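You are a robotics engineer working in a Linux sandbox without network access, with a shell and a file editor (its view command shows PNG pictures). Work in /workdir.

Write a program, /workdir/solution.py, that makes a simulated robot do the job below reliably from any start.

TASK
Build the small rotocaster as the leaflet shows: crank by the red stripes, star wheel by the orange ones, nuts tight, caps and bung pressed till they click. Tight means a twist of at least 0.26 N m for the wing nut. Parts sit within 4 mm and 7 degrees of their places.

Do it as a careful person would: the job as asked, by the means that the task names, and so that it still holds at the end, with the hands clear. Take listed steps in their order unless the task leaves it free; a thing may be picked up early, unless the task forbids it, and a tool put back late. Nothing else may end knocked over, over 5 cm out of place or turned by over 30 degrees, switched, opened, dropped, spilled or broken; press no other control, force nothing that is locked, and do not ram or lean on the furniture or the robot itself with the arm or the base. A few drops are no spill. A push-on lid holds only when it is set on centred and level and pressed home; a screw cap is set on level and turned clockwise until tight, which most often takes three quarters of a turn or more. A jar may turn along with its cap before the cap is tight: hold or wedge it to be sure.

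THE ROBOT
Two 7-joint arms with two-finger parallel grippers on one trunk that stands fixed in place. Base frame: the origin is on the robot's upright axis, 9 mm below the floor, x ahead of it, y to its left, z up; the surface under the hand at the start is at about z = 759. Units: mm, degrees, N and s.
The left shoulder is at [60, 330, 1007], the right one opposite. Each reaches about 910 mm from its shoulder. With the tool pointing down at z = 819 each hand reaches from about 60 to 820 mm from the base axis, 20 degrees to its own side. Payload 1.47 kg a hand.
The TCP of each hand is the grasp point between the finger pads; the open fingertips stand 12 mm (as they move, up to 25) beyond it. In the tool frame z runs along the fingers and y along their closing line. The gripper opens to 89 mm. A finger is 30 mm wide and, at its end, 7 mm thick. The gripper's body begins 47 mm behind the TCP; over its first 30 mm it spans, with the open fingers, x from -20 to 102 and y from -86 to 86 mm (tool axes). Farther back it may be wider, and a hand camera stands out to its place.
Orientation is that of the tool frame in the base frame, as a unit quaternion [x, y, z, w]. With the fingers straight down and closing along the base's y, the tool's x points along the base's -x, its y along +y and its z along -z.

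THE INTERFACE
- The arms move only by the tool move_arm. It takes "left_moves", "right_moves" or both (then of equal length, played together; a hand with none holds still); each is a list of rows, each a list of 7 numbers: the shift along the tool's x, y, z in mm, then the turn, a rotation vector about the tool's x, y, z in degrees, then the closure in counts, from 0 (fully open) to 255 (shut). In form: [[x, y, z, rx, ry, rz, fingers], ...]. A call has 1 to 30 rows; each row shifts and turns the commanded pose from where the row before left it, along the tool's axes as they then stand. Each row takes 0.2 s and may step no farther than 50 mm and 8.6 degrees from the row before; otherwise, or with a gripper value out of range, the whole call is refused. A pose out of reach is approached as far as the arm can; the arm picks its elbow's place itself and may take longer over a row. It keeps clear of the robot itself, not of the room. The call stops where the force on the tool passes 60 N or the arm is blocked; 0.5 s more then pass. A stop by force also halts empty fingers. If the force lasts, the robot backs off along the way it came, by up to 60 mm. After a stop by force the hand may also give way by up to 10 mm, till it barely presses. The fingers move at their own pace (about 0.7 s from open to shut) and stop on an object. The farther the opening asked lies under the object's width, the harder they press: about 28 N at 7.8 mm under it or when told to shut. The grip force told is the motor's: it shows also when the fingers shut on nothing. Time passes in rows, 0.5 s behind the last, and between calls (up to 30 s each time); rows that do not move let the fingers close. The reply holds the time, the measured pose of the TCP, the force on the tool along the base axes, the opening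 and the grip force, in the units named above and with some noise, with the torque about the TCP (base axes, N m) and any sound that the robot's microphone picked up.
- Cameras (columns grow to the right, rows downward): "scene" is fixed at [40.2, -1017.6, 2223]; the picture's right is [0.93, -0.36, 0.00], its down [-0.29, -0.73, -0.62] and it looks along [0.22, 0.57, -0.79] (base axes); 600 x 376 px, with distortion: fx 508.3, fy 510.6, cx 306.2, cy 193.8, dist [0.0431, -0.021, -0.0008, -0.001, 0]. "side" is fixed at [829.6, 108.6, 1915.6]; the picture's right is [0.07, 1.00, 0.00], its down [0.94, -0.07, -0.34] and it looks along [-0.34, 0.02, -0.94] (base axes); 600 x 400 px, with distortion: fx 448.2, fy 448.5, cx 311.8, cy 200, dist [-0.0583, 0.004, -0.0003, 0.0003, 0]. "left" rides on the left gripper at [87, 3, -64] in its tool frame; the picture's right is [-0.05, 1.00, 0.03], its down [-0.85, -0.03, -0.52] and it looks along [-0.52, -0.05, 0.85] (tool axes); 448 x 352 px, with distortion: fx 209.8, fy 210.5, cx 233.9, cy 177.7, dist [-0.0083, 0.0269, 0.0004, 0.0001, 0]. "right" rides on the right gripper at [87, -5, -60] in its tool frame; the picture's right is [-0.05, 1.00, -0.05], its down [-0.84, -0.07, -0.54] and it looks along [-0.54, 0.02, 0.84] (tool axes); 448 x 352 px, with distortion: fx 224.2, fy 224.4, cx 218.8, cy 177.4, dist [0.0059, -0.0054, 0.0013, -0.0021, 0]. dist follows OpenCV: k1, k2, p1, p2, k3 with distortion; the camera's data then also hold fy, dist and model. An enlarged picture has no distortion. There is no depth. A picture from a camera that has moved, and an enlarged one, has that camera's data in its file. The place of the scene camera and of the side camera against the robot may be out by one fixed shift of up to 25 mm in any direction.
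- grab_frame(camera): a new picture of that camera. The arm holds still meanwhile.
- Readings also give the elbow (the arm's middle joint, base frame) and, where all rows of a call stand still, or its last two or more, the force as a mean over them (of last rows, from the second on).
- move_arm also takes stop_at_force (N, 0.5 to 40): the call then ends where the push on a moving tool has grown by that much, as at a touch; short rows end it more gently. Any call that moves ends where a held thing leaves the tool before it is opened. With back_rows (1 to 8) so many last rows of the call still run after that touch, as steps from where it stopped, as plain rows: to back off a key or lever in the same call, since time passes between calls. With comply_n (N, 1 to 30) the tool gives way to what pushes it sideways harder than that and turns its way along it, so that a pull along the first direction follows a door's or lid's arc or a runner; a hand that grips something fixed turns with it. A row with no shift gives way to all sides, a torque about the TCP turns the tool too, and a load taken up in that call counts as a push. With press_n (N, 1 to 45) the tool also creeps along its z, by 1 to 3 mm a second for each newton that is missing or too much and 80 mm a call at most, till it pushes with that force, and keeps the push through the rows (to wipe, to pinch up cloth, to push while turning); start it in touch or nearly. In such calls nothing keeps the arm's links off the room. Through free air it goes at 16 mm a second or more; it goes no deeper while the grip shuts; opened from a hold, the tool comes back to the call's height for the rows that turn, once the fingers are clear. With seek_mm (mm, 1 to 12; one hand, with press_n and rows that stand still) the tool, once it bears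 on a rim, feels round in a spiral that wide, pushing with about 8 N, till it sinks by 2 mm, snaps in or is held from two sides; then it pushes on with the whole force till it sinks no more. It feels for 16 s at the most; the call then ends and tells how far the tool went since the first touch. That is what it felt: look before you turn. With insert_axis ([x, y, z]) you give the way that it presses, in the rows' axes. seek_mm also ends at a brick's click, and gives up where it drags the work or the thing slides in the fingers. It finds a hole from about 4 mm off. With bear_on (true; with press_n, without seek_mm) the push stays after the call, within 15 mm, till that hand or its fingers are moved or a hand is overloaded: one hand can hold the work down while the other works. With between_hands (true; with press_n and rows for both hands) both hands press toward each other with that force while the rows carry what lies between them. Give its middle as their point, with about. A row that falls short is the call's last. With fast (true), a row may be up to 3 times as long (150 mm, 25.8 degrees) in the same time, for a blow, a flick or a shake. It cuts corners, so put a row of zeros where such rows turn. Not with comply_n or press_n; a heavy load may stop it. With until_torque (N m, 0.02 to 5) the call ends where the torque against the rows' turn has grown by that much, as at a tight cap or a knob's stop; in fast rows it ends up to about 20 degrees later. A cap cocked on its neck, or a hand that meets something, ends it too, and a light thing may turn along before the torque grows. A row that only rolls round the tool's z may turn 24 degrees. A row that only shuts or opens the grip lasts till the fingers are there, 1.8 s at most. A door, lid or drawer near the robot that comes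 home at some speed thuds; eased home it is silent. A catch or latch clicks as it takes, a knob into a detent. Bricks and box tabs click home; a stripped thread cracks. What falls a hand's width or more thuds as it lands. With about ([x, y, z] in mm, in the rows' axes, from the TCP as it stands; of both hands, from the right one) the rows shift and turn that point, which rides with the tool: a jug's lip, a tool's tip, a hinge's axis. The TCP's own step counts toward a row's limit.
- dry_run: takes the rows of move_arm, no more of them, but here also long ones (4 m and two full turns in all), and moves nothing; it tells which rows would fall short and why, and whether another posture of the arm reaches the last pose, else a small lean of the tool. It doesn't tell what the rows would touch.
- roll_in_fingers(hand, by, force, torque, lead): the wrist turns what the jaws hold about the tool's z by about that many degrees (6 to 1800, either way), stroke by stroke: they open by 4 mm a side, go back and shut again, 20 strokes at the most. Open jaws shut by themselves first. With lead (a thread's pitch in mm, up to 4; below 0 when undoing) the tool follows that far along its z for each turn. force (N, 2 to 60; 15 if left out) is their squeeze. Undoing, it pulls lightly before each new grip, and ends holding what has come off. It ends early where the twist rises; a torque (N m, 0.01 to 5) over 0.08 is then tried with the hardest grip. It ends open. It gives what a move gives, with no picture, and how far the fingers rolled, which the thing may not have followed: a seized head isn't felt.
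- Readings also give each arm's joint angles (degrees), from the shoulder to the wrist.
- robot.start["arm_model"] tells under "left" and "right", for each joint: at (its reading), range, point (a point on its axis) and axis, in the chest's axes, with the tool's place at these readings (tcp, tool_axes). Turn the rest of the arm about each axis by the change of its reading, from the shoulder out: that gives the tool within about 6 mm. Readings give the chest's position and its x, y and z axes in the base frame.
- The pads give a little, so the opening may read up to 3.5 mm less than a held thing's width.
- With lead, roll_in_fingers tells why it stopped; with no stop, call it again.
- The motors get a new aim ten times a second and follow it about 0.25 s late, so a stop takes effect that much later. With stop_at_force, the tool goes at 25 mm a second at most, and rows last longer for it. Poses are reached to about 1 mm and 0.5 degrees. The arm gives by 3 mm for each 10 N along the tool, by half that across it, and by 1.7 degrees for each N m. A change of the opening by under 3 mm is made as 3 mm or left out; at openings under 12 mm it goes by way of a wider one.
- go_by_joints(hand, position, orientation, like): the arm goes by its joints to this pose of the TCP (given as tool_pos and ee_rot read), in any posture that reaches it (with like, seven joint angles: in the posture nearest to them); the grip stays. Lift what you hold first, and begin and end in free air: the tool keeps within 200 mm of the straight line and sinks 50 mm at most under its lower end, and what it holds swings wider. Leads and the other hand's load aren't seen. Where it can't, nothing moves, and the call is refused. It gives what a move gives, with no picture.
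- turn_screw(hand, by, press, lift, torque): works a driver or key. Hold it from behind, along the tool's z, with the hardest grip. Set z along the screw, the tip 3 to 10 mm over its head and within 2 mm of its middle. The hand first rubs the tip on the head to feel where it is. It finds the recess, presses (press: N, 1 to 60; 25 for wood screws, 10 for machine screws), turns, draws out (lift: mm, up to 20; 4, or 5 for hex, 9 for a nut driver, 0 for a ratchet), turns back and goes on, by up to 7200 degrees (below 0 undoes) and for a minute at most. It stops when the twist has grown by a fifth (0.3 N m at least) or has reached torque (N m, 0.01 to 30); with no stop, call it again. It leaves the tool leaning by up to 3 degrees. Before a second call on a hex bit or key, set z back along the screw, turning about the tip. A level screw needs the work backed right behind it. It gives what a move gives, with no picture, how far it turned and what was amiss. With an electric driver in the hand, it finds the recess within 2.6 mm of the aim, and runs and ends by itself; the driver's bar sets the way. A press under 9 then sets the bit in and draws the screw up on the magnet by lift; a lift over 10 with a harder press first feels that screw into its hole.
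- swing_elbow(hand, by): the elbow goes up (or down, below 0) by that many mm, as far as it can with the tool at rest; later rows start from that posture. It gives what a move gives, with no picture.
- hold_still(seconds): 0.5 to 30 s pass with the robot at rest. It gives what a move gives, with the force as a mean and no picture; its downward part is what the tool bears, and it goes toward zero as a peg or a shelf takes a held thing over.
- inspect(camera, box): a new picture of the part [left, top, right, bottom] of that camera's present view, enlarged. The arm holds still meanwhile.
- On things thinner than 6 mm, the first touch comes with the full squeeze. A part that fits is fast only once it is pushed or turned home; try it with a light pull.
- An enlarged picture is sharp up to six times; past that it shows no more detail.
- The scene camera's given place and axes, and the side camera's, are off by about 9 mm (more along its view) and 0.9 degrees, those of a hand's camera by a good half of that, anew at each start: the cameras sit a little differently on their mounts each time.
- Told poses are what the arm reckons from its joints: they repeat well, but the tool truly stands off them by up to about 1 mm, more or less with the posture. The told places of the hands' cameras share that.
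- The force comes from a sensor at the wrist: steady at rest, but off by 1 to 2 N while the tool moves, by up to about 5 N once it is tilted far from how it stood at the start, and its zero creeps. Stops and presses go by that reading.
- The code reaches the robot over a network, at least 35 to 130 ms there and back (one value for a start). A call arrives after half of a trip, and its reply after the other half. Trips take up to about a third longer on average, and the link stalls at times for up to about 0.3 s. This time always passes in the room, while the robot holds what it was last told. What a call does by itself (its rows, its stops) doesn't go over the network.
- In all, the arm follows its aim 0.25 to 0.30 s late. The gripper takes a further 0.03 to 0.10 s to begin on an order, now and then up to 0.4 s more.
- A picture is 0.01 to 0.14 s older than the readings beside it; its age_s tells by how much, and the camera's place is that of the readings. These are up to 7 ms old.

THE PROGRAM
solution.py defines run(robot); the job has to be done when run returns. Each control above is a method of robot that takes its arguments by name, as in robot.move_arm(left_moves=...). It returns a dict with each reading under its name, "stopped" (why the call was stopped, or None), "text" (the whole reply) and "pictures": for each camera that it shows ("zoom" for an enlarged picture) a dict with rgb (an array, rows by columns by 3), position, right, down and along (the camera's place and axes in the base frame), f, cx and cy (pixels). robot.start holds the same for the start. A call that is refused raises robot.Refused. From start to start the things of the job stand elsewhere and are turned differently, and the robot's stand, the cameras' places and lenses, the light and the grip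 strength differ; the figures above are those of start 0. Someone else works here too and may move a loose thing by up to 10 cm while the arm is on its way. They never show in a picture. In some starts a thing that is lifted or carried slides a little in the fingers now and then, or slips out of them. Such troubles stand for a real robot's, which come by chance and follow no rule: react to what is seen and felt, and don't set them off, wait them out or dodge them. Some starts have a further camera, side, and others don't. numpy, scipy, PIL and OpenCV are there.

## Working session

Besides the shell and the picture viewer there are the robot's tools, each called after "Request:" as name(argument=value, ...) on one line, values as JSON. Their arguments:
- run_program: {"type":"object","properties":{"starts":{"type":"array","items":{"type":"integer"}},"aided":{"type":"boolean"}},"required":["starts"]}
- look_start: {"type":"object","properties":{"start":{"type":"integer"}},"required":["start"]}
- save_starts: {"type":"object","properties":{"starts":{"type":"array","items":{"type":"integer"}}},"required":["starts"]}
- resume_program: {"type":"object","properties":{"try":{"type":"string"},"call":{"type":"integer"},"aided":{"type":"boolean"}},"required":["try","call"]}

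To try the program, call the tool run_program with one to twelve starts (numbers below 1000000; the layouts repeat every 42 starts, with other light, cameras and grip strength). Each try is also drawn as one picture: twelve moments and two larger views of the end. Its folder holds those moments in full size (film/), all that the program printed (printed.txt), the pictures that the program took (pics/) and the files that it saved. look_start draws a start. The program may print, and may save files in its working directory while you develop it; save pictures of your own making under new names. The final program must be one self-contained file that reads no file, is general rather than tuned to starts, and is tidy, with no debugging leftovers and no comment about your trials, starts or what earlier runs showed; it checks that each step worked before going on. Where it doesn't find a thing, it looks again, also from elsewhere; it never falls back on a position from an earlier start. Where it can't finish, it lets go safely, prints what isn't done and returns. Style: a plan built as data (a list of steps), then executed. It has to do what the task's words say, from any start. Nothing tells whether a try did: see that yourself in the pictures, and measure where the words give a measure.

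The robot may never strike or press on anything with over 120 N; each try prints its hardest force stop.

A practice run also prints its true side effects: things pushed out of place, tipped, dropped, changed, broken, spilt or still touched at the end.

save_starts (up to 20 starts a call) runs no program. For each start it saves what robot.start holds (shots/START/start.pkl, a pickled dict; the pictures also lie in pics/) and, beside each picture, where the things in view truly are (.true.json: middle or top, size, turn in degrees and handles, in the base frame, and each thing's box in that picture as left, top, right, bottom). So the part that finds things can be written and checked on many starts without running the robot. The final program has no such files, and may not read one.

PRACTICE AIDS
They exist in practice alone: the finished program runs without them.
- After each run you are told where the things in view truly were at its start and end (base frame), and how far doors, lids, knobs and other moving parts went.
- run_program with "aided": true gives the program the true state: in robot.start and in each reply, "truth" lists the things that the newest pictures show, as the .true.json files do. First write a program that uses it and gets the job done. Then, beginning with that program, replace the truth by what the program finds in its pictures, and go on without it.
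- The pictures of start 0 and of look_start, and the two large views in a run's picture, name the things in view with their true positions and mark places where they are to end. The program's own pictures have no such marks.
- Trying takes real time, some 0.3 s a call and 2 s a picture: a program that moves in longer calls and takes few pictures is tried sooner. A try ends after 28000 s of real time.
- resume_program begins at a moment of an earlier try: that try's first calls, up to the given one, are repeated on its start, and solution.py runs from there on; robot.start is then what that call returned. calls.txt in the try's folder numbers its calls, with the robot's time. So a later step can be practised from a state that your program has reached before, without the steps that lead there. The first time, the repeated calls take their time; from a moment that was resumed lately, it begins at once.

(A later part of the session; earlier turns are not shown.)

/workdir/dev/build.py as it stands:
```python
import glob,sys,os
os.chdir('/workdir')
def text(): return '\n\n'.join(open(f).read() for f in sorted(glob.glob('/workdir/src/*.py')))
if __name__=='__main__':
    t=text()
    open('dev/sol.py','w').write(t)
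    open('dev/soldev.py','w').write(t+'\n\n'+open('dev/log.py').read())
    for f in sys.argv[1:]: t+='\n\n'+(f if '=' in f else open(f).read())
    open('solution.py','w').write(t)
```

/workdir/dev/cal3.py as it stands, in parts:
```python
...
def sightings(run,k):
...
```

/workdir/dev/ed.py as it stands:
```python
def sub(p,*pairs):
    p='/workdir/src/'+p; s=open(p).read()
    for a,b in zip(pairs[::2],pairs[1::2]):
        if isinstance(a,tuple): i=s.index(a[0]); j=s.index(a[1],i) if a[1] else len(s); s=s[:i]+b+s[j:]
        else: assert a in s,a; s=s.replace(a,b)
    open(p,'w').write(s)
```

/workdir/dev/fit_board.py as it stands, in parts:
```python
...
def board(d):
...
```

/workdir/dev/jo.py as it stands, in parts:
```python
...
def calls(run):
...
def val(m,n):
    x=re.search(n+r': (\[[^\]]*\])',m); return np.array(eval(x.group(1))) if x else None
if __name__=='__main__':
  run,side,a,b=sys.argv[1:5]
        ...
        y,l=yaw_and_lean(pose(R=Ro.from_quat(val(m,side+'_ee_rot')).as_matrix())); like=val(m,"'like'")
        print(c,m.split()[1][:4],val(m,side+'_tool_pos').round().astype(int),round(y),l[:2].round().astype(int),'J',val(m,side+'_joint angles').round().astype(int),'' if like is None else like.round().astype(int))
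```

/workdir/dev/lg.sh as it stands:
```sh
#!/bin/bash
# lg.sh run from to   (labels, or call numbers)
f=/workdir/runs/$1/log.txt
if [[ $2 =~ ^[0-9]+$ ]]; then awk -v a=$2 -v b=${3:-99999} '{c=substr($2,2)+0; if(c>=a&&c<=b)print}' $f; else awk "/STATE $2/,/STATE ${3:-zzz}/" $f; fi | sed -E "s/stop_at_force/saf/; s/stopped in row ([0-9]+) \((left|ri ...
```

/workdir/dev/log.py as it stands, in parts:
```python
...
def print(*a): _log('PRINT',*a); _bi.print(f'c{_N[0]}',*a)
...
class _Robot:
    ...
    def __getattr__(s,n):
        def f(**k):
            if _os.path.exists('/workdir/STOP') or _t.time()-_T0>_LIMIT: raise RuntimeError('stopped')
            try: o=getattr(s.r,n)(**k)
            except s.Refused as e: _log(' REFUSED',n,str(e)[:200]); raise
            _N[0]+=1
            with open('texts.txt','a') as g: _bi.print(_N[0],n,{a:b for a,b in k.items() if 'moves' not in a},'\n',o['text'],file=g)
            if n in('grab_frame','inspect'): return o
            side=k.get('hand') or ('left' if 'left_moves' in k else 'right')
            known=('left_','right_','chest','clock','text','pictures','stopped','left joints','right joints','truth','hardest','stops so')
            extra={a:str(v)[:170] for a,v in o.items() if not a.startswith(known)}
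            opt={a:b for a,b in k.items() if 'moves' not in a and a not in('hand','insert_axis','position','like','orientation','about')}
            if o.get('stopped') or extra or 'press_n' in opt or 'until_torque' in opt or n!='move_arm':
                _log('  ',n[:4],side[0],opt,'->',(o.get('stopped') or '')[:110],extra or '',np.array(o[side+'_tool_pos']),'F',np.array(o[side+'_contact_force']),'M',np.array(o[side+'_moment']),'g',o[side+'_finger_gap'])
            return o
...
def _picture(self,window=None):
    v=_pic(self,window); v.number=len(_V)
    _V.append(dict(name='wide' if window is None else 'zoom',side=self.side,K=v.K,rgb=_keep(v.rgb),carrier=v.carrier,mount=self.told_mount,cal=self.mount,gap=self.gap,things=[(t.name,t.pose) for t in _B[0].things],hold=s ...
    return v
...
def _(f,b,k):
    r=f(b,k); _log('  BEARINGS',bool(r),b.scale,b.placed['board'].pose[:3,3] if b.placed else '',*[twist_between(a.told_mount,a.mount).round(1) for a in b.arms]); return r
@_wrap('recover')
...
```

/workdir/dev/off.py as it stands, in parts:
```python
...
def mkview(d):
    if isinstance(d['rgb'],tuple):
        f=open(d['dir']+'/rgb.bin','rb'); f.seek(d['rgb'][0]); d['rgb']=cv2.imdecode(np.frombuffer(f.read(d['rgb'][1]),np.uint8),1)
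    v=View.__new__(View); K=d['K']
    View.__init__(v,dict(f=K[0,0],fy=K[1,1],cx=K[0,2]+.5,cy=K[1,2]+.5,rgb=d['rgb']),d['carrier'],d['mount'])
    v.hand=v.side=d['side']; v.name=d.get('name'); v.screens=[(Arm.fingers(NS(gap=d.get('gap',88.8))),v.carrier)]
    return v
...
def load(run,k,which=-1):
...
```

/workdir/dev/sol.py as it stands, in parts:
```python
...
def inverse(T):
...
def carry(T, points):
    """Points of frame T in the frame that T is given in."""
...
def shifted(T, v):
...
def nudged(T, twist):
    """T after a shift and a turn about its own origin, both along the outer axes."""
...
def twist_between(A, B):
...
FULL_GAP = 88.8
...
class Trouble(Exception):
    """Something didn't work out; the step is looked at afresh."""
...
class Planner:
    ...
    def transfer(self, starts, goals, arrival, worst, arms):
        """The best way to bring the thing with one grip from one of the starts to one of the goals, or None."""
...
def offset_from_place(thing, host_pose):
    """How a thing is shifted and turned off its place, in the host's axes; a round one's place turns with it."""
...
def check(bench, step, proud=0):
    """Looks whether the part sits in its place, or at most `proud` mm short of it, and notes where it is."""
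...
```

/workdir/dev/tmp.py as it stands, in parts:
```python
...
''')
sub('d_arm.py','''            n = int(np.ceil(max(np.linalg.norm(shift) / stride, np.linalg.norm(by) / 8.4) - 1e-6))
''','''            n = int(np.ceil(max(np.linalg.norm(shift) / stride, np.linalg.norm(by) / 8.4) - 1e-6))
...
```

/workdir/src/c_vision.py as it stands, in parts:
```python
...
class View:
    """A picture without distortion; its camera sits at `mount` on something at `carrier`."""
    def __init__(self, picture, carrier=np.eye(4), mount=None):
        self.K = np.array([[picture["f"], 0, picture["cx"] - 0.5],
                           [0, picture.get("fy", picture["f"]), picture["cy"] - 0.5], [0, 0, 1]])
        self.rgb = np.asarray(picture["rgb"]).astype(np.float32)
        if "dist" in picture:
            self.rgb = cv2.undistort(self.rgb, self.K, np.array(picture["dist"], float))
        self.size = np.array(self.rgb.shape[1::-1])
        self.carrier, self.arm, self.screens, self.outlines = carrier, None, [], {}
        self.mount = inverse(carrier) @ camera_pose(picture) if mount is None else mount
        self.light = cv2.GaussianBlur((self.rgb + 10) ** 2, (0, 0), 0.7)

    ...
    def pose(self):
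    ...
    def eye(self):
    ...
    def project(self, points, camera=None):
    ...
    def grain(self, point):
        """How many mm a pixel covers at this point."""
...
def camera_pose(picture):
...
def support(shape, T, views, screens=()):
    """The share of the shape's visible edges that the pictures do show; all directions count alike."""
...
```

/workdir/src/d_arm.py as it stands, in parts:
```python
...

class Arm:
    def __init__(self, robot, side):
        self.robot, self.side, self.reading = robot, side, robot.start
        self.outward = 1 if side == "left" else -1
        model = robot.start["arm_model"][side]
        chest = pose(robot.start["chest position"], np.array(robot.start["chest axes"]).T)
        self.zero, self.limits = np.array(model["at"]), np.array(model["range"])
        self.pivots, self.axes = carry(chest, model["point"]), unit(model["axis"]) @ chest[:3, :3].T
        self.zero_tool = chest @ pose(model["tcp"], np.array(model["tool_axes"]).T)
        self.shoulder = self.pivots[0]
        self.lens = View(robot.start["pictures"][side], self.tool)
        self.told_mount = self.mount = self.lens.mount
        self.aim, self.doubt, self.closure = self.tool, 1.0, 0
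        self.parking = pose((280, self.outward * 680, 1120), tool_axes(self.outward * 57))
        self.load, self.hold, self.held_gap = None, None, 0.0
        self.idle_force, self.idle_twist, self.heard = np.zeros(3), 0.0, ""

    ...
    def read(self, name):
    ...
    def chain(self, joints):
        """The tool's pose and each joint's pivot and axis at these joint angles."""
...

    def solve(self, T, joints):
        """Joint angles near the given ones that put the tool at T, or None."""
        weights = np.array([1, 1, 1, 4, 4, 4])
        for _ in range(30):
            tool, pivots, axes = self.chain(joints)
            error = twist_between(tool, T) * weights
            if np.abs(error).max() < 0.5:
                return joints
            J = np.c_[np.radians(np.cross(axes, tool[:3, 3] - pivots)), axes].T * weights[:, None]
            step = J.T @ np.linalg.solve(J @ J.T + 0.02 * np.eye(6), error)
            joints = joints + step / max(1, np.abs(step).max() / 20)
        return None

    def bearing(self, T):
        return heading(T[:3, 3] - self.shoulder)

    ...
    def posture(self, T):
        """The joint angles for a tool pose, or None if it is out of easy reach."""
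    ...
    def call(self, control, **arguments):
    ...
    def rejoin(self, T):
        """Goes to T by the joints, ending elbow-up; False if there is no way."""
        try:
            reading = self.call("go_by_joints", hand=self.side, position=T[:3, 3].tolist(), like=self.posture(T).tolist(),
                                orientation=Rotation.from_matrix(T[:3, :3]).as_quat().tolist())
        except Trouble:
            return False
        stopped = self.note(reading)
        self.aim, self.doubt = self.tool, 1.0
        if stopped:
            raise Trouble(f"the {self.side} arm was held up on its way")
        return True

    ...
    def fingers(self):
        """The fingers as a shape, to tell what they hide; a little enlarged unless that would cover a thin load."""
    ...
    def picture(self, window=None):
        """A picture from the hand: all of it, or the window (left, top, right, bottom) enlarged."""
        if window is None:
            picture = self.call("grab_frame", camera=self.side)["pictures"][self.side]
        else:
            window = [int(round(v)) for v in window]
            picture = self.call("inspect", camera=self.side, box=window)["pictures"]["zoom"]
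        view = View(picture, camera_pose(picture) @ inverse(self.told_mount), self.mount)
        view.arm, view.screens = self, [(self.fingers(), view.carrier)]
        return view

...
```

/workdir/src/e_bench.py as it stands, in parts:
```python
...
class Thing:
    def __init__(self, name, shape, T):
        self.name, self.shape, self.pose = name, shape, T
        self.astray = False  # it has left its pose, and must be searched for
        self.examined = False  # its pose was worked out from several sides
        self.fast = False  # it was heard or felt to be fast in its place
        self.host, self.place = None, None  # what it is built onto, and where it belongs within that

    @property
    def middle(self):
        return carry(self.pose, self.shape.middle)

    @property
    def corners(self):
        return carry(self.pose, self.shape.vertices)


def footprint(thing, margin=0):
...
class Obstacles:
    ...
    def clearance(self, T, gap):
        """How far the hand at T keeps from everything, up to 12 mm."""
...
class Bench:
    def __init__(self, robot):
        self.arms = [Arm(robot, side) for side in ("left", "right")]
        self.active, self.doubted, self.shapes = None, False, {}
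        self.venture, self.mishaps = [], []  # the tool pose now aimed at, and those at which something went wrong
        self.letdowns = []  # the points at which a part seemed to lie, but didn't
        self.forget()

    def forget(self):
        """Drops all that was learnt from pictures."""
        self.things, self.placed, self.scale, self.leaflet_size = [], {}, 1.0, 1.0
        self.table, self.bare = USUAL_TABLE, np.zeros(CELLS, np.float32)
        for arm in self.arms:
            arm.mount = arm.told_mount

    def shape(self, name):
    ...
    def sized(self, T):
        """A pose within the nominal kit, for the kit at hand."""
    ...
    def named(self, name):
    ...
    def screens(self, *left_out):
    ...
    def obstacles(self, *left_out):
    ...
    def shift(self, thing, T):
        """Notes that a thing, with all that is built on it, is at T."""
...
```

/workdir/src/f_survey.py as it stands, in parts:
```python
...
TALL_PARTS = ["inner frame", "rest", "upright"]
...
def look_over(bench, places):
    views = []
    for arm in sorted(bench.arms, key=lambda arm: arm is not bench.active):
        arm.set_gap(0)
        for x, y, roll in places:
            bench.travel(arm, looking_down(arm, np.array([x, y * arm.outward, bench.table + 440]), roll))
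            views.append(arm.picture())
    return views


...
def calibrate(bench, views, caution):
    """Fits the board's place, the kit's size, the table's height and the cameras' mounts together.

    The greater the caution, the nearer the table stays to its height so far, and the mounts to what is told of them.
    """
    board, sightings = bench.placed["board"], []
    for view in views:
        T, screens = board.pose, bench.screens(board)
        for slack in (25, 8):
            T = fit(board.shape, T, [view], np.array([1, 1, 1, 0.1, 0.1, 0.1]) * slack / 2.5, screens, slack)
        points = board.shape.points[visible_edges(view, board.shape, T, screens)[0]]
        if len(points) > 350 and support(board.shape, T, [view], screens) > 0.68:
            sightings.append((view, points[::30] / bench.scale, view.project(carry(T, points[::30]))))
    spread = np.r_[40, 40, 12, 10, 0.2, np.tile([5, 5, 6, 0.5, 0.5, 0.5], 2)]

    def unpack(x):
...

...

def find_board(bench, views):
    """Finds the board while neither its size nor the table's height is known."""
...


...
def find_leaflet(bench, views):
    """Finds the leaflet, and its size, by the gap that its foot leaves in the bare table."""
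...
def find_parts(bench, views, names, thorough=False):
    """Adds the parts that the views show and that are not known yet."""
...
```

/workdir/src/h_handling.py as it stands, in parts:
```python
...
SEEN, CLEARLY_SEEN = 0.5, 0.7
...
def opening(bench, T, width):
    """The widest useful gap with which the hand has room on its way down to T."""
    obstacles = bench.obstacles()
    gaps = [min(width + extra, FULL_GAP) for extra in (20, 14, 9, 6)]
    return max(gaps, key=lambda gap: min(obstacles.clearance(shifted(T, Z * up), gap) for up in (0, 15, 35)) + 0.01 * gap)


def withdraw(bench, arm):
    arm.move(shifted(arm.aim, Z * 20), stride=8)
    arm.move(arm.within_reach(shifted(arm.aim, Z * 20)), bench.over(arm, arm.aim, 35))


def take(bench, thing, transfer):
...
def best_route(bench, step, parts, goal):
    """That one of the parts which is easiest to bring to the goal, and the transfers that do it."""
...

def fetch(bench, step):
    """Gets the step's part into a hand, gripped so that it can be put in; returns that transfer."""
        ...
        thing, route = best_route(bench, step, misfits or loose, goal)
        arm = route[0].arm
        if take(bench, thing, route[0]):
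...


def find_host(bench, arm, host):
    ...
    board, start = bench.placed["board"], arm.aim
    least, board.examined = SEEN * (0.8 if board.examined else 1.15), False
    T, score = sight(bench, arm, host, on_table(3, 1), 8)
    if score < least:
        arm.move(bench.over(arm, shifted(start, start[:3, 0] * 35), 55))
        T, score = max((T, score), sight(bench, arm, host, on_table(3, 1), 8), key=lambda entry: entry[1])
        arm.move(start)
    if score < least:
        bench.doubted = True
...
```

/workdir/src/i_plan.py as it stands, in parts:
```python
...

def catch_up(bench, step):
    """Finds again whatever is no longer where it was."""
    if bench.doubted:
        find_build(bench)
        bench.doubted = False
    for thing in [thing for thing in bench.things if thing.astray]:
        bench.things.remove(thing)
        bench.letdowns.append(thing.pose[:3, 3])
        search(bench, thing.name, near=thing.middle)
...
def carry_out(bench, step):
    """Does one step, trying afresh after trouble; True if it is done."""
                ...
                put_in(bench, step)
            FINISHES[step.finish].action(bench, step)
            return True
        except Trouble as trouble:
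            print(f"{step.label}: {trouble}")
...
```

```bash
cd /workdir/dev && grep -n "\.screens\b" ../src/*.py | grep -v "bench.screens" ; grep -n "outlines" ../src/*.py; cat > e.py <<'EOF'
from ed import sub
sub('d_arm.py',
'        self.shoulder = self.pivots[0]\n','        self.shoulder, self.joint_errors = self.pivots[0], np.zeros(7)\n',
('    @property\n    def tool(self):','    @property\n    def gap'),'''    @property
    def told_tool(self):
        return pose(self.read("tool_pos"), Rotation.from_quat(self.read("ee_rot")).as_matrix())

    @property
    def tool(self):
        return nudged(self.told_tool, self.jacobian(self.read("joint angles")) @ self.joint_errors)

''',
('    def solve(self','    def bearing'),'''    def jacobian(self, joints):
        """How the tool shifts and turns for a degree at each joint."""
        return sensitivity(*self.chain(joints))

    def solve(self, T, joints):
        """Joint angles near the given ones that put the tool at T, or None."""
        weights = np.array([1, 1, 1, 4, 4, 4])
        for _ in range(30):
            tool, pivots, axes = self.chain(joints)
            error = twist_between(tool, T) * weights
            if np.abs(error).max() < 0.5:
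                return joints
            J = sensitivity(tool, pivots, axes) * weights[:, None]
            step = J.T @ np.linalg.solve(J @ J.T + 0.02 * np.eye(6), error)
            joints = joints + step / max(1, np.abs(step).max() / 20)
        return None

    def adopt(self, mount, joint_errors):
        """Goes by this calibration from now on."""
        self.mount, self.joint_errors = mount, joint_errors
        self.aim, self.doubt = self.tool, 1.0

''',
'        """How the tool shifts and turns for a degree at each joint."""\n','',
'class Arm:','''def sensitivity(tool, pivots, axes):
    """How the tool shifts and turns for a degree about each of the axes."""
    return np.c_[np.radians(np.cross(axes, tool[:3, 3] - pivots)), axes].T


class Arm:''',
('        try:\n            reading = self.call("go_by_joints"','        except Trouble:'),'''        joints = self.posture(T)
        T = nudged(T, -self.jacobian(joints) @ self.joint_errors)
        try:
            reading = self.call("go_by_joints", hand=self.side, position=T[:3, 3].tolist(), like=joints.tolist(),
                                orientation=Rotation.from_matrix(T[:3, :3]).as_quat().tolist())
''',
('        view = View(picture, camera_pose','        return view'),'''        told, jacobian = camera_pose(picture) @ inverse(self.told_mount), self.jacobian(self.read("joint angles"))
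        view = View(picture, nudged(told, jacobian @ self.joint_errors), self.mount)
        view.arm, view.fingers, view.told, view.jacobian = self, self.fingers(), told, jacobian
''')
sub('c_vision.py',
'        self.carrier, self.arm, self.screens, self.outlines = carrier, None, [], {}\n',
'        self.carrier, self.outlines = carrier, {}\n        self.arm = self.fingers = self.told = self.jacobian = None  # who took it, and how that arm stood\n',
'    @property\n    def eye(self):','    @property\n    def screens(self):\n        return [(self.fingers, self.carrier)]\n\n    @property\n    def eye(self):')
sub('e_bench.py','            arm.mount = arm.told_mount\n','            arm.adopt(arm.told_mount, np.zeros(7))\n')
sub('f_survey.py',
('    """Fits the board\'s place','    board, sightings'),'''    """Fits the board's place, the kit's size, the table's height, the cameras' mounts and the joints' errors together.

    The greater the caution, the nearer the table stays to its height so far, and the arms to what is told of them.
    """
''',
('    spread = np.r_[40','def find_board'),'''    spread = np.r_[40, 40, 12, 10, 0.2, np.tile([5, 5, 6, 0.5, 0.5, 0.5] + [0.004] * 7, 2)]

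    def unpack(x):
        x = x * spread
        arms = {arm: (nudged(arm.told_mount, own[:6]), own[6:]) for arm, own in zip(bench.arms, x[5:].reshape(2, -1))}
        return nudged(board.pose, [*x[:3], 0, 0, x[3]]), bench.scale + x[4], arms

    def camera(view, mount, joint_errors):
        return nudged(view.told, view.jacobian @ joint_errors) @ mount

    def misses(x):
        T, scale, arms = unpack(x)
        return np.concatenate([x * caution] + [
            (view.project(carry(T, points * scale), camera(view, *arms[view.arm])) - pixels).ravel() * weight
            for view, points, pixels, weight in sightings])

    rough = least_squares(misses, 0 * spread, loss="soft_l1", x_scale="jac", max_nfev=30).x
    best = least_squares(misses, rough, loss="cauchy", f_scale=2, x_scale="jac", max_nfev=15).x
    board.pose, bench.scale, arms = unpack(best)
    board.shape, bench.table = bench.shape("board"), board.pose[2, 3]
    for arm in bench.arms:
        arm.adopt(*arms[arm])
    for view in views:
        view.carrier, view.mount = camera(view, np.eye(4), view.arm.joint_errors), view.arm.mount


''',
'            sightings.append((view, points[::30] / bench.scale, view.project(carry(T, points[::30]))))\n',
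'            weight = view.grain(board.middle) / (0.2 + 0.001 * np.linalg.norm(view.eye - board.middle))\n            sightings.append((view, points[::30] / bench.scale, view.project(carry(T, points[::30])), weight))\n')
s=open('log.py').read(); s=s.replace("carrier=v.carrier,mount","carrier=v.carrier,told=v.told,jacobian=v.jacobian,mount").replace("*[twist_between(a.told_mount,a.mount).round(1) for a in b.arms])","*[twist_between(a.told_mount,a.mount).round(1) for a in b.arms],*[a.joint_errors for a in b.arms])"); open('log.py','w').write(s)
s=open('off.py').read(); s=s.replace("v.screens=[(Arm.fingers(NS(gap=d.get('gap',88.8))),v.carrier)]","v.fingers=Arm.fingers(NS(gap=d.get('gap',88.8))); v.told=d.get('told',d['carrier']); v.jacobian=d.get('jacobian')"); open('off.py','w').write(s)
EOF
python3 e.py; cd ..; python3 dev/build.py dev/log.py "_LIMIT=12000"; cd dev; cat > cal.py <<'EOF'
from off import *
from jo import calls,val
def cal(r,k,n=0,verbose=False):
    b,V=load(r,k,-1); V=V[24*n:24*n+24]; b.forget(); J=[]; last={}; t0=time.time()
    for c,m in calls(f'{r:03d}_start{k}'):
        if m.split()[1] in('move_arm','go_by_joints'):
            for s in('left','right'): last[s]=val(m,s+'_joint angles')
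        else: J.append(dict(last))
    for v,j in zip(V,J[24*n:]): v.mount=v.arm.mount; v.carrier=v.told; v.jacobian=v.arm.jacobian(j[v.side])
    W,C=V[:10],V[10:]
    def rep(tag):
        B=b.placed['board']; sc=b.screens(B)
        print(k,tag,round(b.scale,3),B.pose[:3,3].round(1),*[twist_between(a.told_mount,a.mount).round(1) for a in b.arms],*[(a.joint_errors*100).round().astype(int) for a in b.arms],round(support(B.shape,B.pose,W,sc),2),round(support(B.shape,B.pose,C,sc),2),round(time.time()-t0))
    find_board(b,W)
    if verbose: rep('wide')
    find_leaflet(b,W); find_parts(b,W,TALL_PARTS)
    for i,c in enumerate((1,.25)):
        calibrate(b,V,c)
        if i or verbose: rep('close')
    return b,V
if __name__=='__main__':
    for a in sys.argv[1:]: cal(*map(int,a.split(':')))
EOF
(python3 cal.py 28:14:0:1 28:16 28:17 28:5 > /tmp/a.txt 2>&1 &  python3 cal.py 27:15 26:3 28:3 28:1 > /tmp/b.txt 2>&1; wait); cat /tmp/a.txt /tmp/b.txt | sed -E 's/ +/ /g; s/([ [-])0\./\1./g'
```

```text
../src/c_vision.py:16:        self.carrier, self.arm, self.screens, self.outlines = carrier, None, [], {}
../src/c_vision.py:88:    index = index[unhidden(lifted, view.eye, [(shape, T), *view.screens, *screens])]
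../src/cc_spotting.py:86:    return covered(view, [*view.screens, *screens]) | view.palette.blank
../src/cc_spotting.py:172:    return (shown & unhidden(points, view.eye, [*view.screens, *screens])).mean() ** 3 if shown.mean() > 0.2 else 0.0
../src/d_arm.py:307:        view.arm, view.screens = self, [(self.fingers(), view.carrier)]
../src/a_geometry.py:77:    """A convex body through two or more matching outlines, less its convex holes."""
../src/a_geometry.py:79:    def __init__(self, outlines, colour=None, holes=(), smooth=False):
../src/a_geometry.py:80:        self.outlines, self.colour, self.holes, self.smooth = np.array(outlines, float), colour, holes, smooth
../src/a_geometry.py:81:        self.vertices = self.outlines.reshape(-1, 3)
../src/a_geometry.py:84:        a, b = self.outlines[:-1], self.outlines[1:]
../src/a_geometry.py:92:        return Solid(self.outlines * k, self.colour, [hole.scaled(k) for hole in self.holes], self.smooth)
../src/a_geometry.py:95:        return Solid(carry(T, self.outlines), self.colour, [hole.moved(T) for hole in self.holes], self.smooth)
../src/a_geometry.py:99:        n = self.outlines.shape[1]
../src/a_geometry.py:101:        for (k, outline), i in itertools.product(enumerate(self.outlines), range(n)):
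../src/a_geometry.py:104:                yield self.outlines[k - 1, i], outline[i], faces[k][i], faces[k][i - 1], self.smooth
../src/a_geometry.py:147:    """A solid along "x", "y" or "z"; sections maps places on that axis to outlines across it."""
../src/c_vision.py:16:        self.carrier, self.arm, self.screens, self.outlines = carrier, None, [], {}
../src/cc_spotting.py:75:        if key not in view.outlines:
../src/cc_spotting.py:78:            view.outlines[key] = [hull(pixels[span]) for span in shape.spans if ahead[span].any()]
../src/cc_spotting.py:79:        for outline in view.outlines[key]:
14 wide .986 [ 545.7 -108.3 750.8] [-2.9 1.1 10.4 -. -.1 -.1] [ 5.4 -.8 -7.4 -.3 -. .7] [0 0 0 0 0 0 0] [0 0 0 0 0 0 0] .73 .33 3
14 close .983 [ 545.2 -108.4 746.5] [-7.4 2.7 14.9 .1 .1 -.2] [ 4.2 -.3 -2.8 -.3 -.2 .4] [0 0 0 0 1 0 0] [-13 17 0 0 16 15 0] .75 .84 17
14 close .983 [ 545.2 -108.3 746.7] [-7.4 2.7 14.9 .1 .1 -.2] [ 4.2 -.4 -2.8 -.3 -.2 .4] [ 0 -3 -1 0 2 2 0] [-11 14 -2 0 16 17 0] .75 .84 20
16 close 1.036 [494.6 108.9 749.2] [-3. -.2 1.9 .1 .3 -.4] [-7.2 -3.4 12. -.4 .1 .1] [-4 0 -5 0 -1 -1 0] [ 3 4 -7 0 -8 8 0] .81 .83 27
17 close .984 [602.5 -72.3 751.2] [3.9 3.7 1.1 .3 .3 .1] [-1.4 -3.2 -1.7 .4 . .1] [-7 -1 -3 -1 2 -1 0] [ 0 18 -1 7 1 0 0] .74 .83 25
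5 close .968 [527.9 68.5 752.9] [ 6.7 -2.6 3.5 .1 .3 .2] [ 2.3 .8 5.5 -.3 .2 . ] [ 2 0 -6 -2 -2 -6 0] [-3 -1 -2 0 3 -5 0] .8 .84 19
15 close 1.057 [538.6 -41.2 755. ] [-3.3 2.9 10.1 -.2 -.2 -.5] [ 6.6 1.1 -4.1 .2 -.4 .2] [ 0 -1 -3 0 6 1 0] [ 0 -2 3 0 -1 0 0] .8 .87 24
3 close .935 [457.9 39.4 742.8] [-5.3 .1 1.2 -.2 -.1 -.6] [-1.1 1.3 1. -.3 .5 .3] [ 1 1 35 0 -24 -29 0] [ -1 -1 -17 7 14 0 0] .74 .53 22
3 close .931 [459.2 38.6 744. ] [-6. 3.1 -. .5 . -.1] [ .9 1.6 1.1 -.3 .3 .2] [ 9 0 -11 4 9 0 0] [-1 -2 -1 -2 -3 -1 0] .84 .86 22
1 close 1.074 [493.8 48.5 757.4] [ 1.1 -2.6 -1.2 .4 .1 -.5] [ -. -.7 -12.8 -.6 -.3 .2] [-3 0 4 0 -3 0 0] [-8 0 2 0 14 -2 0] .78 .83 21
```

```bash
cd /workdir/dev && sed -n 70,80p ../src/cc_spotting.py; cat > e.py <<'EOF'
from ed import sub
sub('h_handling.py',
('    obstacles = bench.obstacles()\n    gaps','def withdraw'),'''    obstacles = bench.obstacles()

    def worth(gap):
        room = min(obstacles.clearance(shifted(T, Z * up), gap) for up in (0, 15, 35))
        return room + 0.01 * gap if room > 0.5 else -gap

    return max((min(width + extra, FULL_GAP) for extra in (20, 14, 9, 6)), key=worth)


''',
('def fetch(','        arm = route[0].arm'),'''def goal_of(bench, step):
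    return bench.placed[step.host].pose @ bench.sized(step.at)


def misfits_at(bench, step):
    """The parts that were put in at the step's place, but don't sit right."""
    return [part for part in bench.named(step.part) if not part.host and part.place is not None
            and np.linalg.norm((part.pose - goal_of(bench, step))[:3, 3]) < 25]


def fetch(bench, step):
    """Gets the step's part into a hand, gripped so that it can be put in; returns that transfer."""
    host = bench.placed[step.host]
    for _ in range(8):
        loose, misfits = [part for part in bench.named(step.part) if not part.host], misfits_at(bench, step)
        thing, route = best_route(bench, step, misfits or loose, goal_of(bench, step))
''',
'''    least, board.examined = SEEN * (0.8 if board.examined else 1.15), False
''','''    wary, board.examined = not board.examined, False
    least = SEEN * (1.15 if wary else 0.8)
''',
'''    if score < least:
        bench.doubted = True
        raise Trouble(f"the {host.name} isn't where it was")
    bench.shift(host, T)
''','''    if score >= least:
        bench.shift(host, T)
    displaced = host.host and (np.abs(offset_from_place(host, host.host.pose)) > np.repeat([6, 3], 3)).any()
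    if score < least or wary and displaced:
        bench.doubted = True
        raise Trouble(f"the {host.name} isn't where it was")
''')
sub('i_plan.py',
'        bench.doubted = False\n','''        bench.doubted = False
        if bench.latest and bench.latest.label == step.host and not misfits_at(bench, step):
            check(bench, bench.latest)
''',
'            catch_up(bench, step)\n','''            if step.host not in bench.placed and not carry_out(bench, bench.latest):
                break
            catch_up(bench, step)
''',
'.action(bench, step)\n','.action(bench, step)\n            bench.latest = step\n')
sub('e_bench.py','        self.letdowns = []','        self.latest = None  # the step that was done last\n        self.letdowns = []')
EOF
python3 e.py; cd ..;  dev/lg.sh 028_start14 540 546 | grep -E "hand |host |sight|SHORT|CHECK|take|PRINT|examine" | cut -c1-150;  dev/lg.sh 028_start14 crank star | grep -E "hand |host |sight|SHORT|CHECK|take|PRINT|examine" | cut -c1-150 | awk 'NR<9||/SHORT|take|PRINT|CHECK/' | paste -sd' ' | fold -w 200; dev/lg.sh 028_start16 280 318 | grep -E "hand |host |sight|SHORT|CHECK|take|PRINT|examine|TOUCH|cand" | cut -c1-150
```

```text
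def covered(view, screens):
    """The pixels that show any of the screens."""
    canvas = np.zeros(view.size[::-1], np.uint8)
    for shape, T in screens:
        key = (shape, T.tobytes(), view.mount.tobytes())
        if key not in view.outlines:
            pixels = np.clip(view.project(carry(T, shape.vertices)), -5000, 5000)
            ahead = (carry(T, shape.vertices) - view.eye) @ view.pose[:3, 2] > 0
            view.outlines[key] = [hull(pixels[span]) for span in shape.spans if ahead[span].any()]
        for outline in view.outlines[key]:
            cv2.fillConvexPoly(canvas, outline, 1, shift=3)
[c541 p119] hand blue cap [.4 .9 -.6] [-.2 1.3 .2] sup .89
[c542 p120] sight outer frame [-2.4 .9 2.4] [.4 -. .4] sup .5
[c544 p121] sight outer frame [-2.2 1.5 2.2] [.3 -. .3] sup .48
[c545 p121] PRINT orange-side frame cap: the outer frame isnt where it was
[c706 p143] take crank right .67 [0, 0] w 17.56 [441. -684. 755.] [c709 p144] sight crank [1. 1.6 -.] [. -. -.5] sup .79 [c718 p145] hand crank [-.5 . -.2] [.1 .1 -.] sup .8 [c719 p146] sight outer fr
ame [-2.6 -3. .] [-. . -.2] sup .74 [c723 p147] hand crank [.2 .3 -.3] [. .6 .2] sup .77 [c723 p147] host outer frame [1.5 1.7 -2.] [.1 -.1 -.8] sup .8 [c730 p147] SHORT 16.55 [c734 p148] hand crank [
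.5 .3 -.4] [.1 .6 .2] sup .81 [c744 p148] SHORT 17.59 [c758 p149] SHORT 17.33 [c772 p150] SHORT 18.05 [c782 p151] SHORT 18.38 [c791 p152] SHORT 19.32 [c798 p153] SHORT 18.48 [c810 p154] SHORT 18.4 [c8
21 p155] SHORT 17.56 [c832 p156] SHORT 19.65 [c839 p157] SHORT 18.37 [c853 p158] SHORT 18.09 [c856 p158] PRINT crank: the crank wont go in [c877 p162] take crank right .67 [0, 0] w 17.56 [390. 155. 75
5.] [c902 p166] SHORT -1.72 [c909 p168] CHECK [2.3 .3 -2.1 2.7 -1. -1.3]
[c283 p80] host board [.1 .3 .2] [. . -.] sup .83
[c283 p80] CHECK [-.3 .2 .4 .1 .3 -.4]
[c283 p80] take outer frame left .86 [0, 0] w 14.72 [635. 528. 764.]
[c288 p81] sight outer frame [-3.2 1.2 .] [. . .1] sup .27
[c288 p81] PRINT outer frame: the outer frame isnt where it was
[c297 p84] cand outer frame False (0.65, [648, 474, 750])
[c297 p84] take outer frame left .46 [0, 0] w 14.72 [647. 464. 764.]
[c300 p85] sight outer frame [.4 -.6 -.] [-. -. -.1] sup .79
[c311 p86] hand outer frame [-.4 -.6 .3] [-.2 -.2 .1] sup .91
[c312 p87] sight board [-1.9 -.1 -.] [. -. -.1] sup .84
[c315 p87] l {saf: 4} TOUCH [606.7 143.5 950.1] F [-.1 .1 -.3] M [.02 -.09 .] g 14.4
[c315 p87] PRINT outer frame: the outer frame met something on its way down
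```

```bash
cd /workdir; dev/lg.sh 028_start16 bung | grep -vE "go_b|state|host " | sed -E 's/ M \[[^]]*\]//' | cut -c1-140 | head -60; dev/lg.sh 028_start18 bung | grep -E "hand |SHORT|CHECK|take|PRINT|examine|heard"| cut -c1-140;  grep -n "60" runs/028_start1/log.txt | grep -i "stopped" | grep -v changed | cut -c1-250
```

```text
[c1106 p187] == STATE bung
[c1106 p187] take bung right 1.09 [0, 0] w 18.66 [734. -361. 786.]
[c1109 p188] sight bung [.4 1.3 -.] [. -. -2.6] sup .96
[c1120 p189] hand bung [-3.3 1. 7.3] [-.2 -28.1 -.] sup .61
[c1121 p190] sight upper mould [-. -1.2 .] [-. -. -.1] sup .91
[c1125 p191] hand bung [.1 .2 -.1] [-. -. -.] sup .66
[c1130 p191] r {p1} [481.2 112.5 976.] F [.1 -.3 1.1] g 18.4
[c1133 p191] r {p1} [481.4 112.2 975.5] F [-.2 -.6 .3] g 18.4
[c1135 p191] r {saf: 3} TOUCH [481.4 112. 975.] F [.3 -.1 .4] g 18.4
[c1136 p191] r {p7} [481.6 112.1 975.] F [-1.3 -2.3 7.6] g 18.4
[c1136 p191] SHORT -3.31
[c1137 p191] r {p1} [481.5 112.1 975.1] F [.4 . .6] g 18.4
[c1139 p192] hand bung [.7 -.2 .3] [-. .1 -.] sup .55
[c1143 p193] CHECK [-.6 -.2 -.9 -2.3 -1.5 -.]
[c1148 p193] r {saf: 4} TOUCH [495.7 111.5 990.4] F [.2 -.1 .6] g .0
[c1149 p193] r {p11} [495.6 111.5 990.1] F [-1.9 -1.1 12.4] g .0
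[c1150 p193] r {p19} [495.7 112.1 990.1] F [-3.7 -2.6 19.6] g .0
[c1151 p193] r {p27} [495.2 111.8 989.9] F [-2.6 -3.1 27.9] g .0
[c1152 p193] r {p35} [495.1 112.1 989.6] F [-4. -4.1 35.6] g .0
[c1153 p193] r {p44} [495. 112.2 989.5] F [-5.3 -5.5 44.8] g .0
[c1154 p193] r {p44} [494.8 110.8 989.6] F [-3.7 -3.8 44.5] g .0
[c1155 p193] r {p44} [494.5 110.5 989.6] F [-1.8 -2.2 45.] g .0
[c1156 p193] r {p45} [494.4 110.5 989.5] F [-1.8 -2.3 44.8] g .0
[c1157 p193] r {} stopped in row 6 (right hand): the arm was blocked; the commanded pose is now the measured one [494.8 110.9 990.3] F [-.9 
[c1158 p193] r {p1} [494.8 111. 990.5] F [.3 -.1 .5] g .0
[c1163 p194] CHECK [-1.2 -.1 -2.9 -2.3 -.1 -.]
[c1163 p194] PRINT bung: the bung didnt click
[c1165 p194] take bung right .69 [0, 0] w 18.66 [496. 111. 943.]
[c1168 p195] sight bung [5.9 2.1 .] [-. . .3] sup .58
[c1177 p198] examine bung .42 [494.9 111.5 946.1] [.48 .07 .87]
[c1177 p198] take bung left 4.89 [22, 8] w 18.66 [495. 112. 946.]
[c1180 p199] sight bung [.3 . .1] [.5 -.1 -1.2] sup .89
[c1185 p199] DRAW fast False
[c1189 p200] hand bung [1.2 -.2 -.8] [-.8 .2 .2] sup .75
[c1190 p201] sight upper mould [. -1.3 -.] [-. -. -.3] sup .85
[c1194 p202] hand bung [.1 . -.2] [-.1 -. .] sup .7
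[c1197 p202] l {saf: 3} TOUCH [489.8 105.9 983.8] F [-.4 .2 1.1] g 18.4
[c1198 p202] l {p8} [490.3 105.6 983.6] F [-1.6 .6 8.9] g 18.4
[c1198 p202] SHORT 9.3
[c1199 p202] l {p1} [489.6 106.1 983.8] F [. . 1.5] g 18.4
[c1202 p203] hand bung [.1 . -.1] [-.1 -.2 .] sup .71
[c1204 p203] l {saf: 3} TOUCH [490.3 106.5 983.9] F [-.3 . 1.] g 18.4
[c1205 p203] l {p8} [490.4 106.3 983.7] F [-1.7 .8 9.] g 18.4
[c1205 p203] SHORT 9.55
[c1206 p203] l {p1} [489.8 106.9 983.9] F [-.2 .3 1.5] g 18.4
[c1209 p204] hand bung [.1 . -.1] [-. -.1 .] sup .71
[c1214 p204] l {saf: 3} TOUCH [491.2 106.9 983.8] F [. .2 1.1] g 18.4
[c1215 p204] l {p8} [491.5 106.7 983.6] F [-1.4 .7 9.] g 18.4
[c1215 p204] SHORT 9.28
[c1216 p204] l {p1} [490.5 107.5 983.7] F [-.1 .3 1.3] g 18.4
[c1219 p205] hand bung [. . -.] [. -. .] sup .72
[c1222 p205] l {saf: 3} TOUCH [489.6 106. 980.6] F [.1 -.1 1.5] g 18.4
[c1223 p205] l {p8} [489.3 105.9 979.6] F [-.8 .4 8.3] g 18.4
[c1224 p205] l {p1} [489.2 106.1 980.5] F [.1 .1 1.8] g 18.4
[c1226 p205] l {saf: 3} TOUCH [489.4 105.9 980.7] F [. -.1 1.3] g 18.4
[c1227 p205] l {p8} [489.8 105.3 979.8] F [-.7 .2 8.] g 18.4
[c1227 p205] SHORT 5.71
[c1228 p205] l {p1} [489.4 105.4 980.5] F [. -.1 1.8] g 18.4
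[c1230 p206] hand bung [-.1 -. .] [. -.2 -.] sup .83
[c1234 p207] CHECK [-.4 -1.4 7.7 .1 -.2 -.]
[c996 p154] take bung right 1.82 [0, 0] w 19.38 [731. -498. 787.]
[c1008 p156] hand bung [-.9 -.2 4.6] [.1 -26.4 .] sup .62
[c1013 p158] hand bung [.2 -.1 -.2] [. .2 -.] sup .71
[c1019 p158] SHORT 1.22
[c1022 p159] hand bung [-.6 -.3 .1] [-. -.5 -.] sup .65
[c1033 p163] examine bung .47 [537.6 -39.3 955.2] [-.41 .24 .88]
[c1033 p163] PRINT bung: the bung doesnt sit in its place
[c1041 p166] take bung right 3.13 [21, 7] w 19.38 [538. -39. 955.]
[c1055 p168] hand bung [.6 -.1 -.5] [.1 -.4 -.] sup .77
[c1060 p170] hand bung [.2 . -.1] [. .1 -.] sup .8
[c1067 p170] SHORT 4.69
[c1070 p171] hand bung [.1 . -.2] [. -.3 -.] sup .87
[c1074 p172] CHECK [-1.1 1.7 7. -.9 -1.9 -.]
[c1086 p172] r {p45} {heard: snap} [533.7 -36.9 992.7] F [-2. .1 44.4] M [-.23 -.02 .02] g .0
[c1092 p173] CHECK [.1 -. . -. 2.1 -.]
[c1095 p173] PRINT The rotocaster is built.
[c1095 p173] PRINT real 2565 cpu 131 pics 173
602:[2382s c1030 p164]    move r {'press_n': 28.0} -> stopped in row 6 (right hand): the force on the tool passed its limit at 60 N (the readings are from after the {'heard': 'snap'} [ 497.3   47.1 1001. ] F [-1.7  1.3  0.7] M [-0.19 -0.21 -0.02] g 0
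```

```bash
cd /workdir/dev; sed -i 's/view.mount.tobytes()/view.pose.tobytes()/' ../src/cc_spotting.py; ./lg.sh 028_start16 316 345 | grep -E "hand |sight|SHORT|take|TOUCH|set_d" | cut -c1-150; python3 show.py 028_start16 188 189 191 k=1.1 "out='/tmp/a.png'" && python3 show.py 028_start18 155 156 158 k=1.1 "out='/tmp/b.png'" && python3 -c "
import cv2,numpy as np
cv2.imwrite('/tmp/s.png',np.vstack([cv2.imread('/tmp/a.png'),cv2.imread('/tmp/b.png')]))"; grep -n -A2 '"bung": \[' ../src/b_parts.py
```

```text
[c317 p87] set_down [735. 490. 756.]
[c320 p88] hand outer frame [. -.1 -.] [-. -.1 .] sup .94
[c323 p88] l {saf: 2.5} TOUCH [695.1 600.5 781.6] F [-.5 -.2 1.3] M [.02 .08 .] g 14.4
[c326 p88] take outer frame left .46 [0, 0] w 14.72 [735. 500. 764.]
[c329 p89] sight outer frame [-.4 -2. .] [. -. -.4] sup .84
[c341 p90] hand outer frame [-.4 -.6 .9] [-.1 -.5 -.1] sup .79
[c342 p91] sight board [-.7 -.9 .] [. -. .] sup .83
67:    "bung": [rod("z", 12.6, (-11.5, 0), "yellow"), lathed("z", {0: 18, 24.1: 18, 26.2: 14}, "yellow")],
68-}
69-SOLIDS.update({colour + " cap": [box(38.6, 14.2, (8, 19.8), colour),
```

View /tmp/s.png

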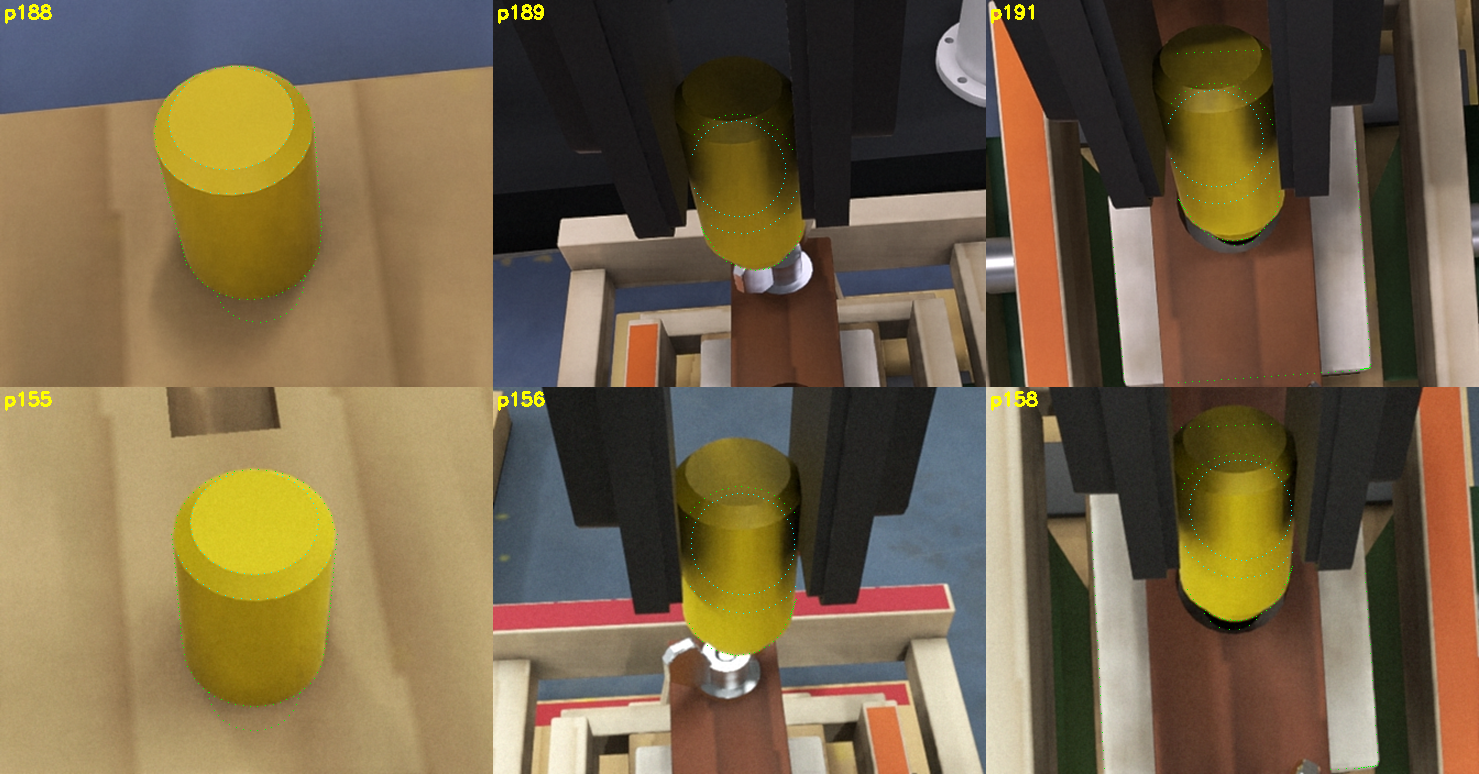

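```bash
cd /workdir; python3 dev/build.py dev/log.py "_LIMIT=12000"; sed -n 1,68p src/cc_spotting.py; sed -n 160,215p src/cc_spotting.py
```

```text
# ---------------------------------------------------------------------------
# Spotting things by their colours
# ---------------------------------------------------------------------------

# As logarithms of ratios to the blue table: redness, blueness, their spread, least and most brightness.
COLOURS = {
    "table": (0, 0, 0.045, -0.45, 0.2), "blue": (-0.27, 0.3, 0.13, -1.3, 0.4),
    "green": (-0.38, -0.54, 0.18, -1.2, 0.6), "red": (0.9, -0.2, 0.18, -1, 0.5),
    "orange": (0.62, -0.8, 0.17, -0.7, 0.7), "brown": (0.55, -0.53, 0.14, -1, 0.2),
    "ochre": (0.27, -0.8, 0.17, -0.8, 0.8), "yellow": (0.22, -1.1, 0.2, -0.8, 0.8),
    "wood": (0.24, -0.58, 0.15, -0.5, 0.8), "pale": (0.18, -0.32, 0.11, -0.3, 1.1),
    "white": (0.13, -0.2, 0.08, -0.1, 1.2), "paper": (0.17, -0.27, 0.14, -0.3, 1.2),
    "slate": (0.12, -0.19, 0.07, -0.6, 0.1), "black": (0.1, -0.14, 0.08, -2, -0.35),
    "steel": (0.1, -0.13, 0.09, 0.25, 1.5)}
RIVALS = {"table": [], "orange": ["wood"], "brown": ["wood"]}


def tints(rgb):
    """Each pixel's redness, blueness and brightness against the table's."""
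    logs = np.log(cv2.GaussianBlur(rgb, (0, 0), 0.7) + 8)
    tint = np.dstack([logs[..., 0] - logs[..., 1], logs[..., 2] - logs[..., 1], logs.mean(-1)])
    blueness = tint[..., 1] - tint[..., 0]
    table = (blueness > 0.1) & (blueness < 0.55) & (tint[..., 2] > 3.9)
    usual = tint - [-0.12, 0.15, np.median(tint[..., 2]) - 0.4]
    for _ in range(2):
        if table.mean() < 0.02:
            return usual
        tint -= np.median(tint[table], axis=0)
        table = (np.abs(tint) < [0.06, 0.06, 0.5]).all(-1)
    coarse = cv2.resize(np.dstack([tint * table[..., None], table]), None, None, 0.125, 0.125, cv2.INTER_AREA)
    local = cv2.resize(cv2.GaussianBlur(coarse, (0, 0), 5), table.shape[::-1])
    return tint - local[..., :3] / (local[..., 3:] + 0.02)


class Palette(dict):
    """For each colour, how much every pixel of a view looks like it rather than like the table."""

    def __init__(self, view):
        self.tint, self.blank = tints(view.rgb), view.rgb.max(-1) == 0
        self.contrast = (np.array(np.gradient(np.sqrt(view.light), axis=(0, 1))) ** 2).sum((0, 3))
        table = cv2.erode(np.uint8(cv2.blur(self["table"], (7, 7)) > 0.6), np.ones((13, 13)))
        if table.any():
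            paint(table, np.argwhere(table)[:, ::-1], 1)
        self.over_table = table > 0

    def likeness(self, colour):
        red, blue, spread, dark, bright = COLOURS[colour]
        redness, blueness, brightness = self.tint.transpose(2, 0, 1)
        beyond = (brightness - np.clip(brightness, dark, bright)) / 0.12
        if colour == "steel":  # it may mirror something dark, but glints all the same
            glint = cv2.blur(np.hypot(*np.gradient(brightness)), (3, 3))
            beyond *= np.clip((0.09 - glint) / 0.05, 0, 1)
        return np.exp(-(((redness - red) ** 2 + (blueness - blue) ** 2) / spread ** 2 + beyond ** 2) / 2)

    def __missing__(self, colour):
        own = self.likeness(colour)
        rivals = sum(self.likeness(other) for other in RIVALS.get(colour, ["table"]))
        self[colour] = (1.12 * own / (own + rivals + 0.12)).astype(np.float32)
        return self[colour]


def hull(pixels):
    return cv2.convexHull(np.rint(pixels * 8).astype(np.int32))


def paint(canvas, pixels, value):
    cv2.fillConvexPoly(canvas, hull(pixels), value, shift=3)

        return 0.0
    near = 1.5 + shape.spacing / 2 / view.grain(carry(T, shape.middle))
    distances = cKDTree(pixels).query(np.c_[columns, rows], distance_upper_bound=near)[0]
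    contrast = view.palette.contrast[rows, columns]
    return contrast @ (distances < near) / (contrast.sum() + 1e-6)


def exposure(view, shape, T, screens):
    """From 0 to 1, how plainly the view would show the shape at T."""
    points = carry(T, shape.skin[::len(shape.skin) // 60 + 1])
    pixels = view.project(points)
    shown = view.shows(pixels) & (sample(view.rgb, pixels).max(-1) > 0)
    return (shown & unhidden(points, view.eye, [*view.screens, *screens])).mean() ** 3 if shown.mean() > 0.2 else 0.0


def merit(shape, T, views, screens):
    """From 0 to 1, how well the views bear out that the shape stands at T."""
    total, weights = 0.0, 0.1
    for view in views:
        weight = exposure(view, shape, T, screens)
        if weight > 0.01:
            hidden = concealed(view, shape, T, screens)
            colours = Matcher(view, shape, hidden, view.grain(carry(T, shape.middle))).best(T, 0)[0]
            edges = support(shape, T, [view], screens) * explained(view, shape, T, hidden)
            total, weights = total + weight * np.sqrt(max(colours, 0) * edges), weights + weight
    return total / weights


def spot(view, shape, kind, ups, levels, screens):
    """Yields (score, pose) for what may be this shape, lying at one of the levels with one of the axes up."""
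    hidden = blind(view, screens)
    marks = np.vstack([solid.vertices for solid in shape.solids if solid.colour == kind.colour])
    mark, least_area = (marks.min(0) + marks.max(0)) / 2, np.prod(np.sort(np.ptp(marks, axis=0))[1:]) / 12
    for centre, extent, area in blobs(view, kind.colour, hidden):
        grain = view.grain(view.on_level(centre, levels[0]))
        if area * grain ** 2 < least_area:
            continue
        matcher, trials = Matcher(view, shape, hidden, grain), []
        for floor, up in itertools.product(levels, ups):
            for R in attitudes(up, kind.symmetry, np.clip(800 / shape.radius, 6, 15)):
                height = floor - ((shape.vertices - mark) @ R[2]).min()
                T = pose(view.on_level(centre, height) - R @ mark, R)
                trials.append(matcher.best(T, min(extent, 60) + 0.3 * shape.radius / grain))
        least = max(0.2, max(score for score, _ in trials) - 0.15)
        yield from (trial for trial in trials if trial[0] > least)


def distinct(trials, shape, kind, most):
    """The poses of the best (score, pose) trials, leaving out near repeats and crowds at one place."""
    kept = []
    for _, T in sorted(trials, key=lambda trial: -trial[0]):
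        near = [U for U in kept if np.linalg.norm(carry(T, shape.middle) - carry(U, shape.middle)) < shape.radius / 2]
        alike = any(np.trace(U[:3, :3].T @ T[:3, :3] @ R) > 2.8 for U in near for R in kind.symmetry)
        if len(kept) < most and len(near) < 4 and not alike:
            kept.append(T)
    return kept
```

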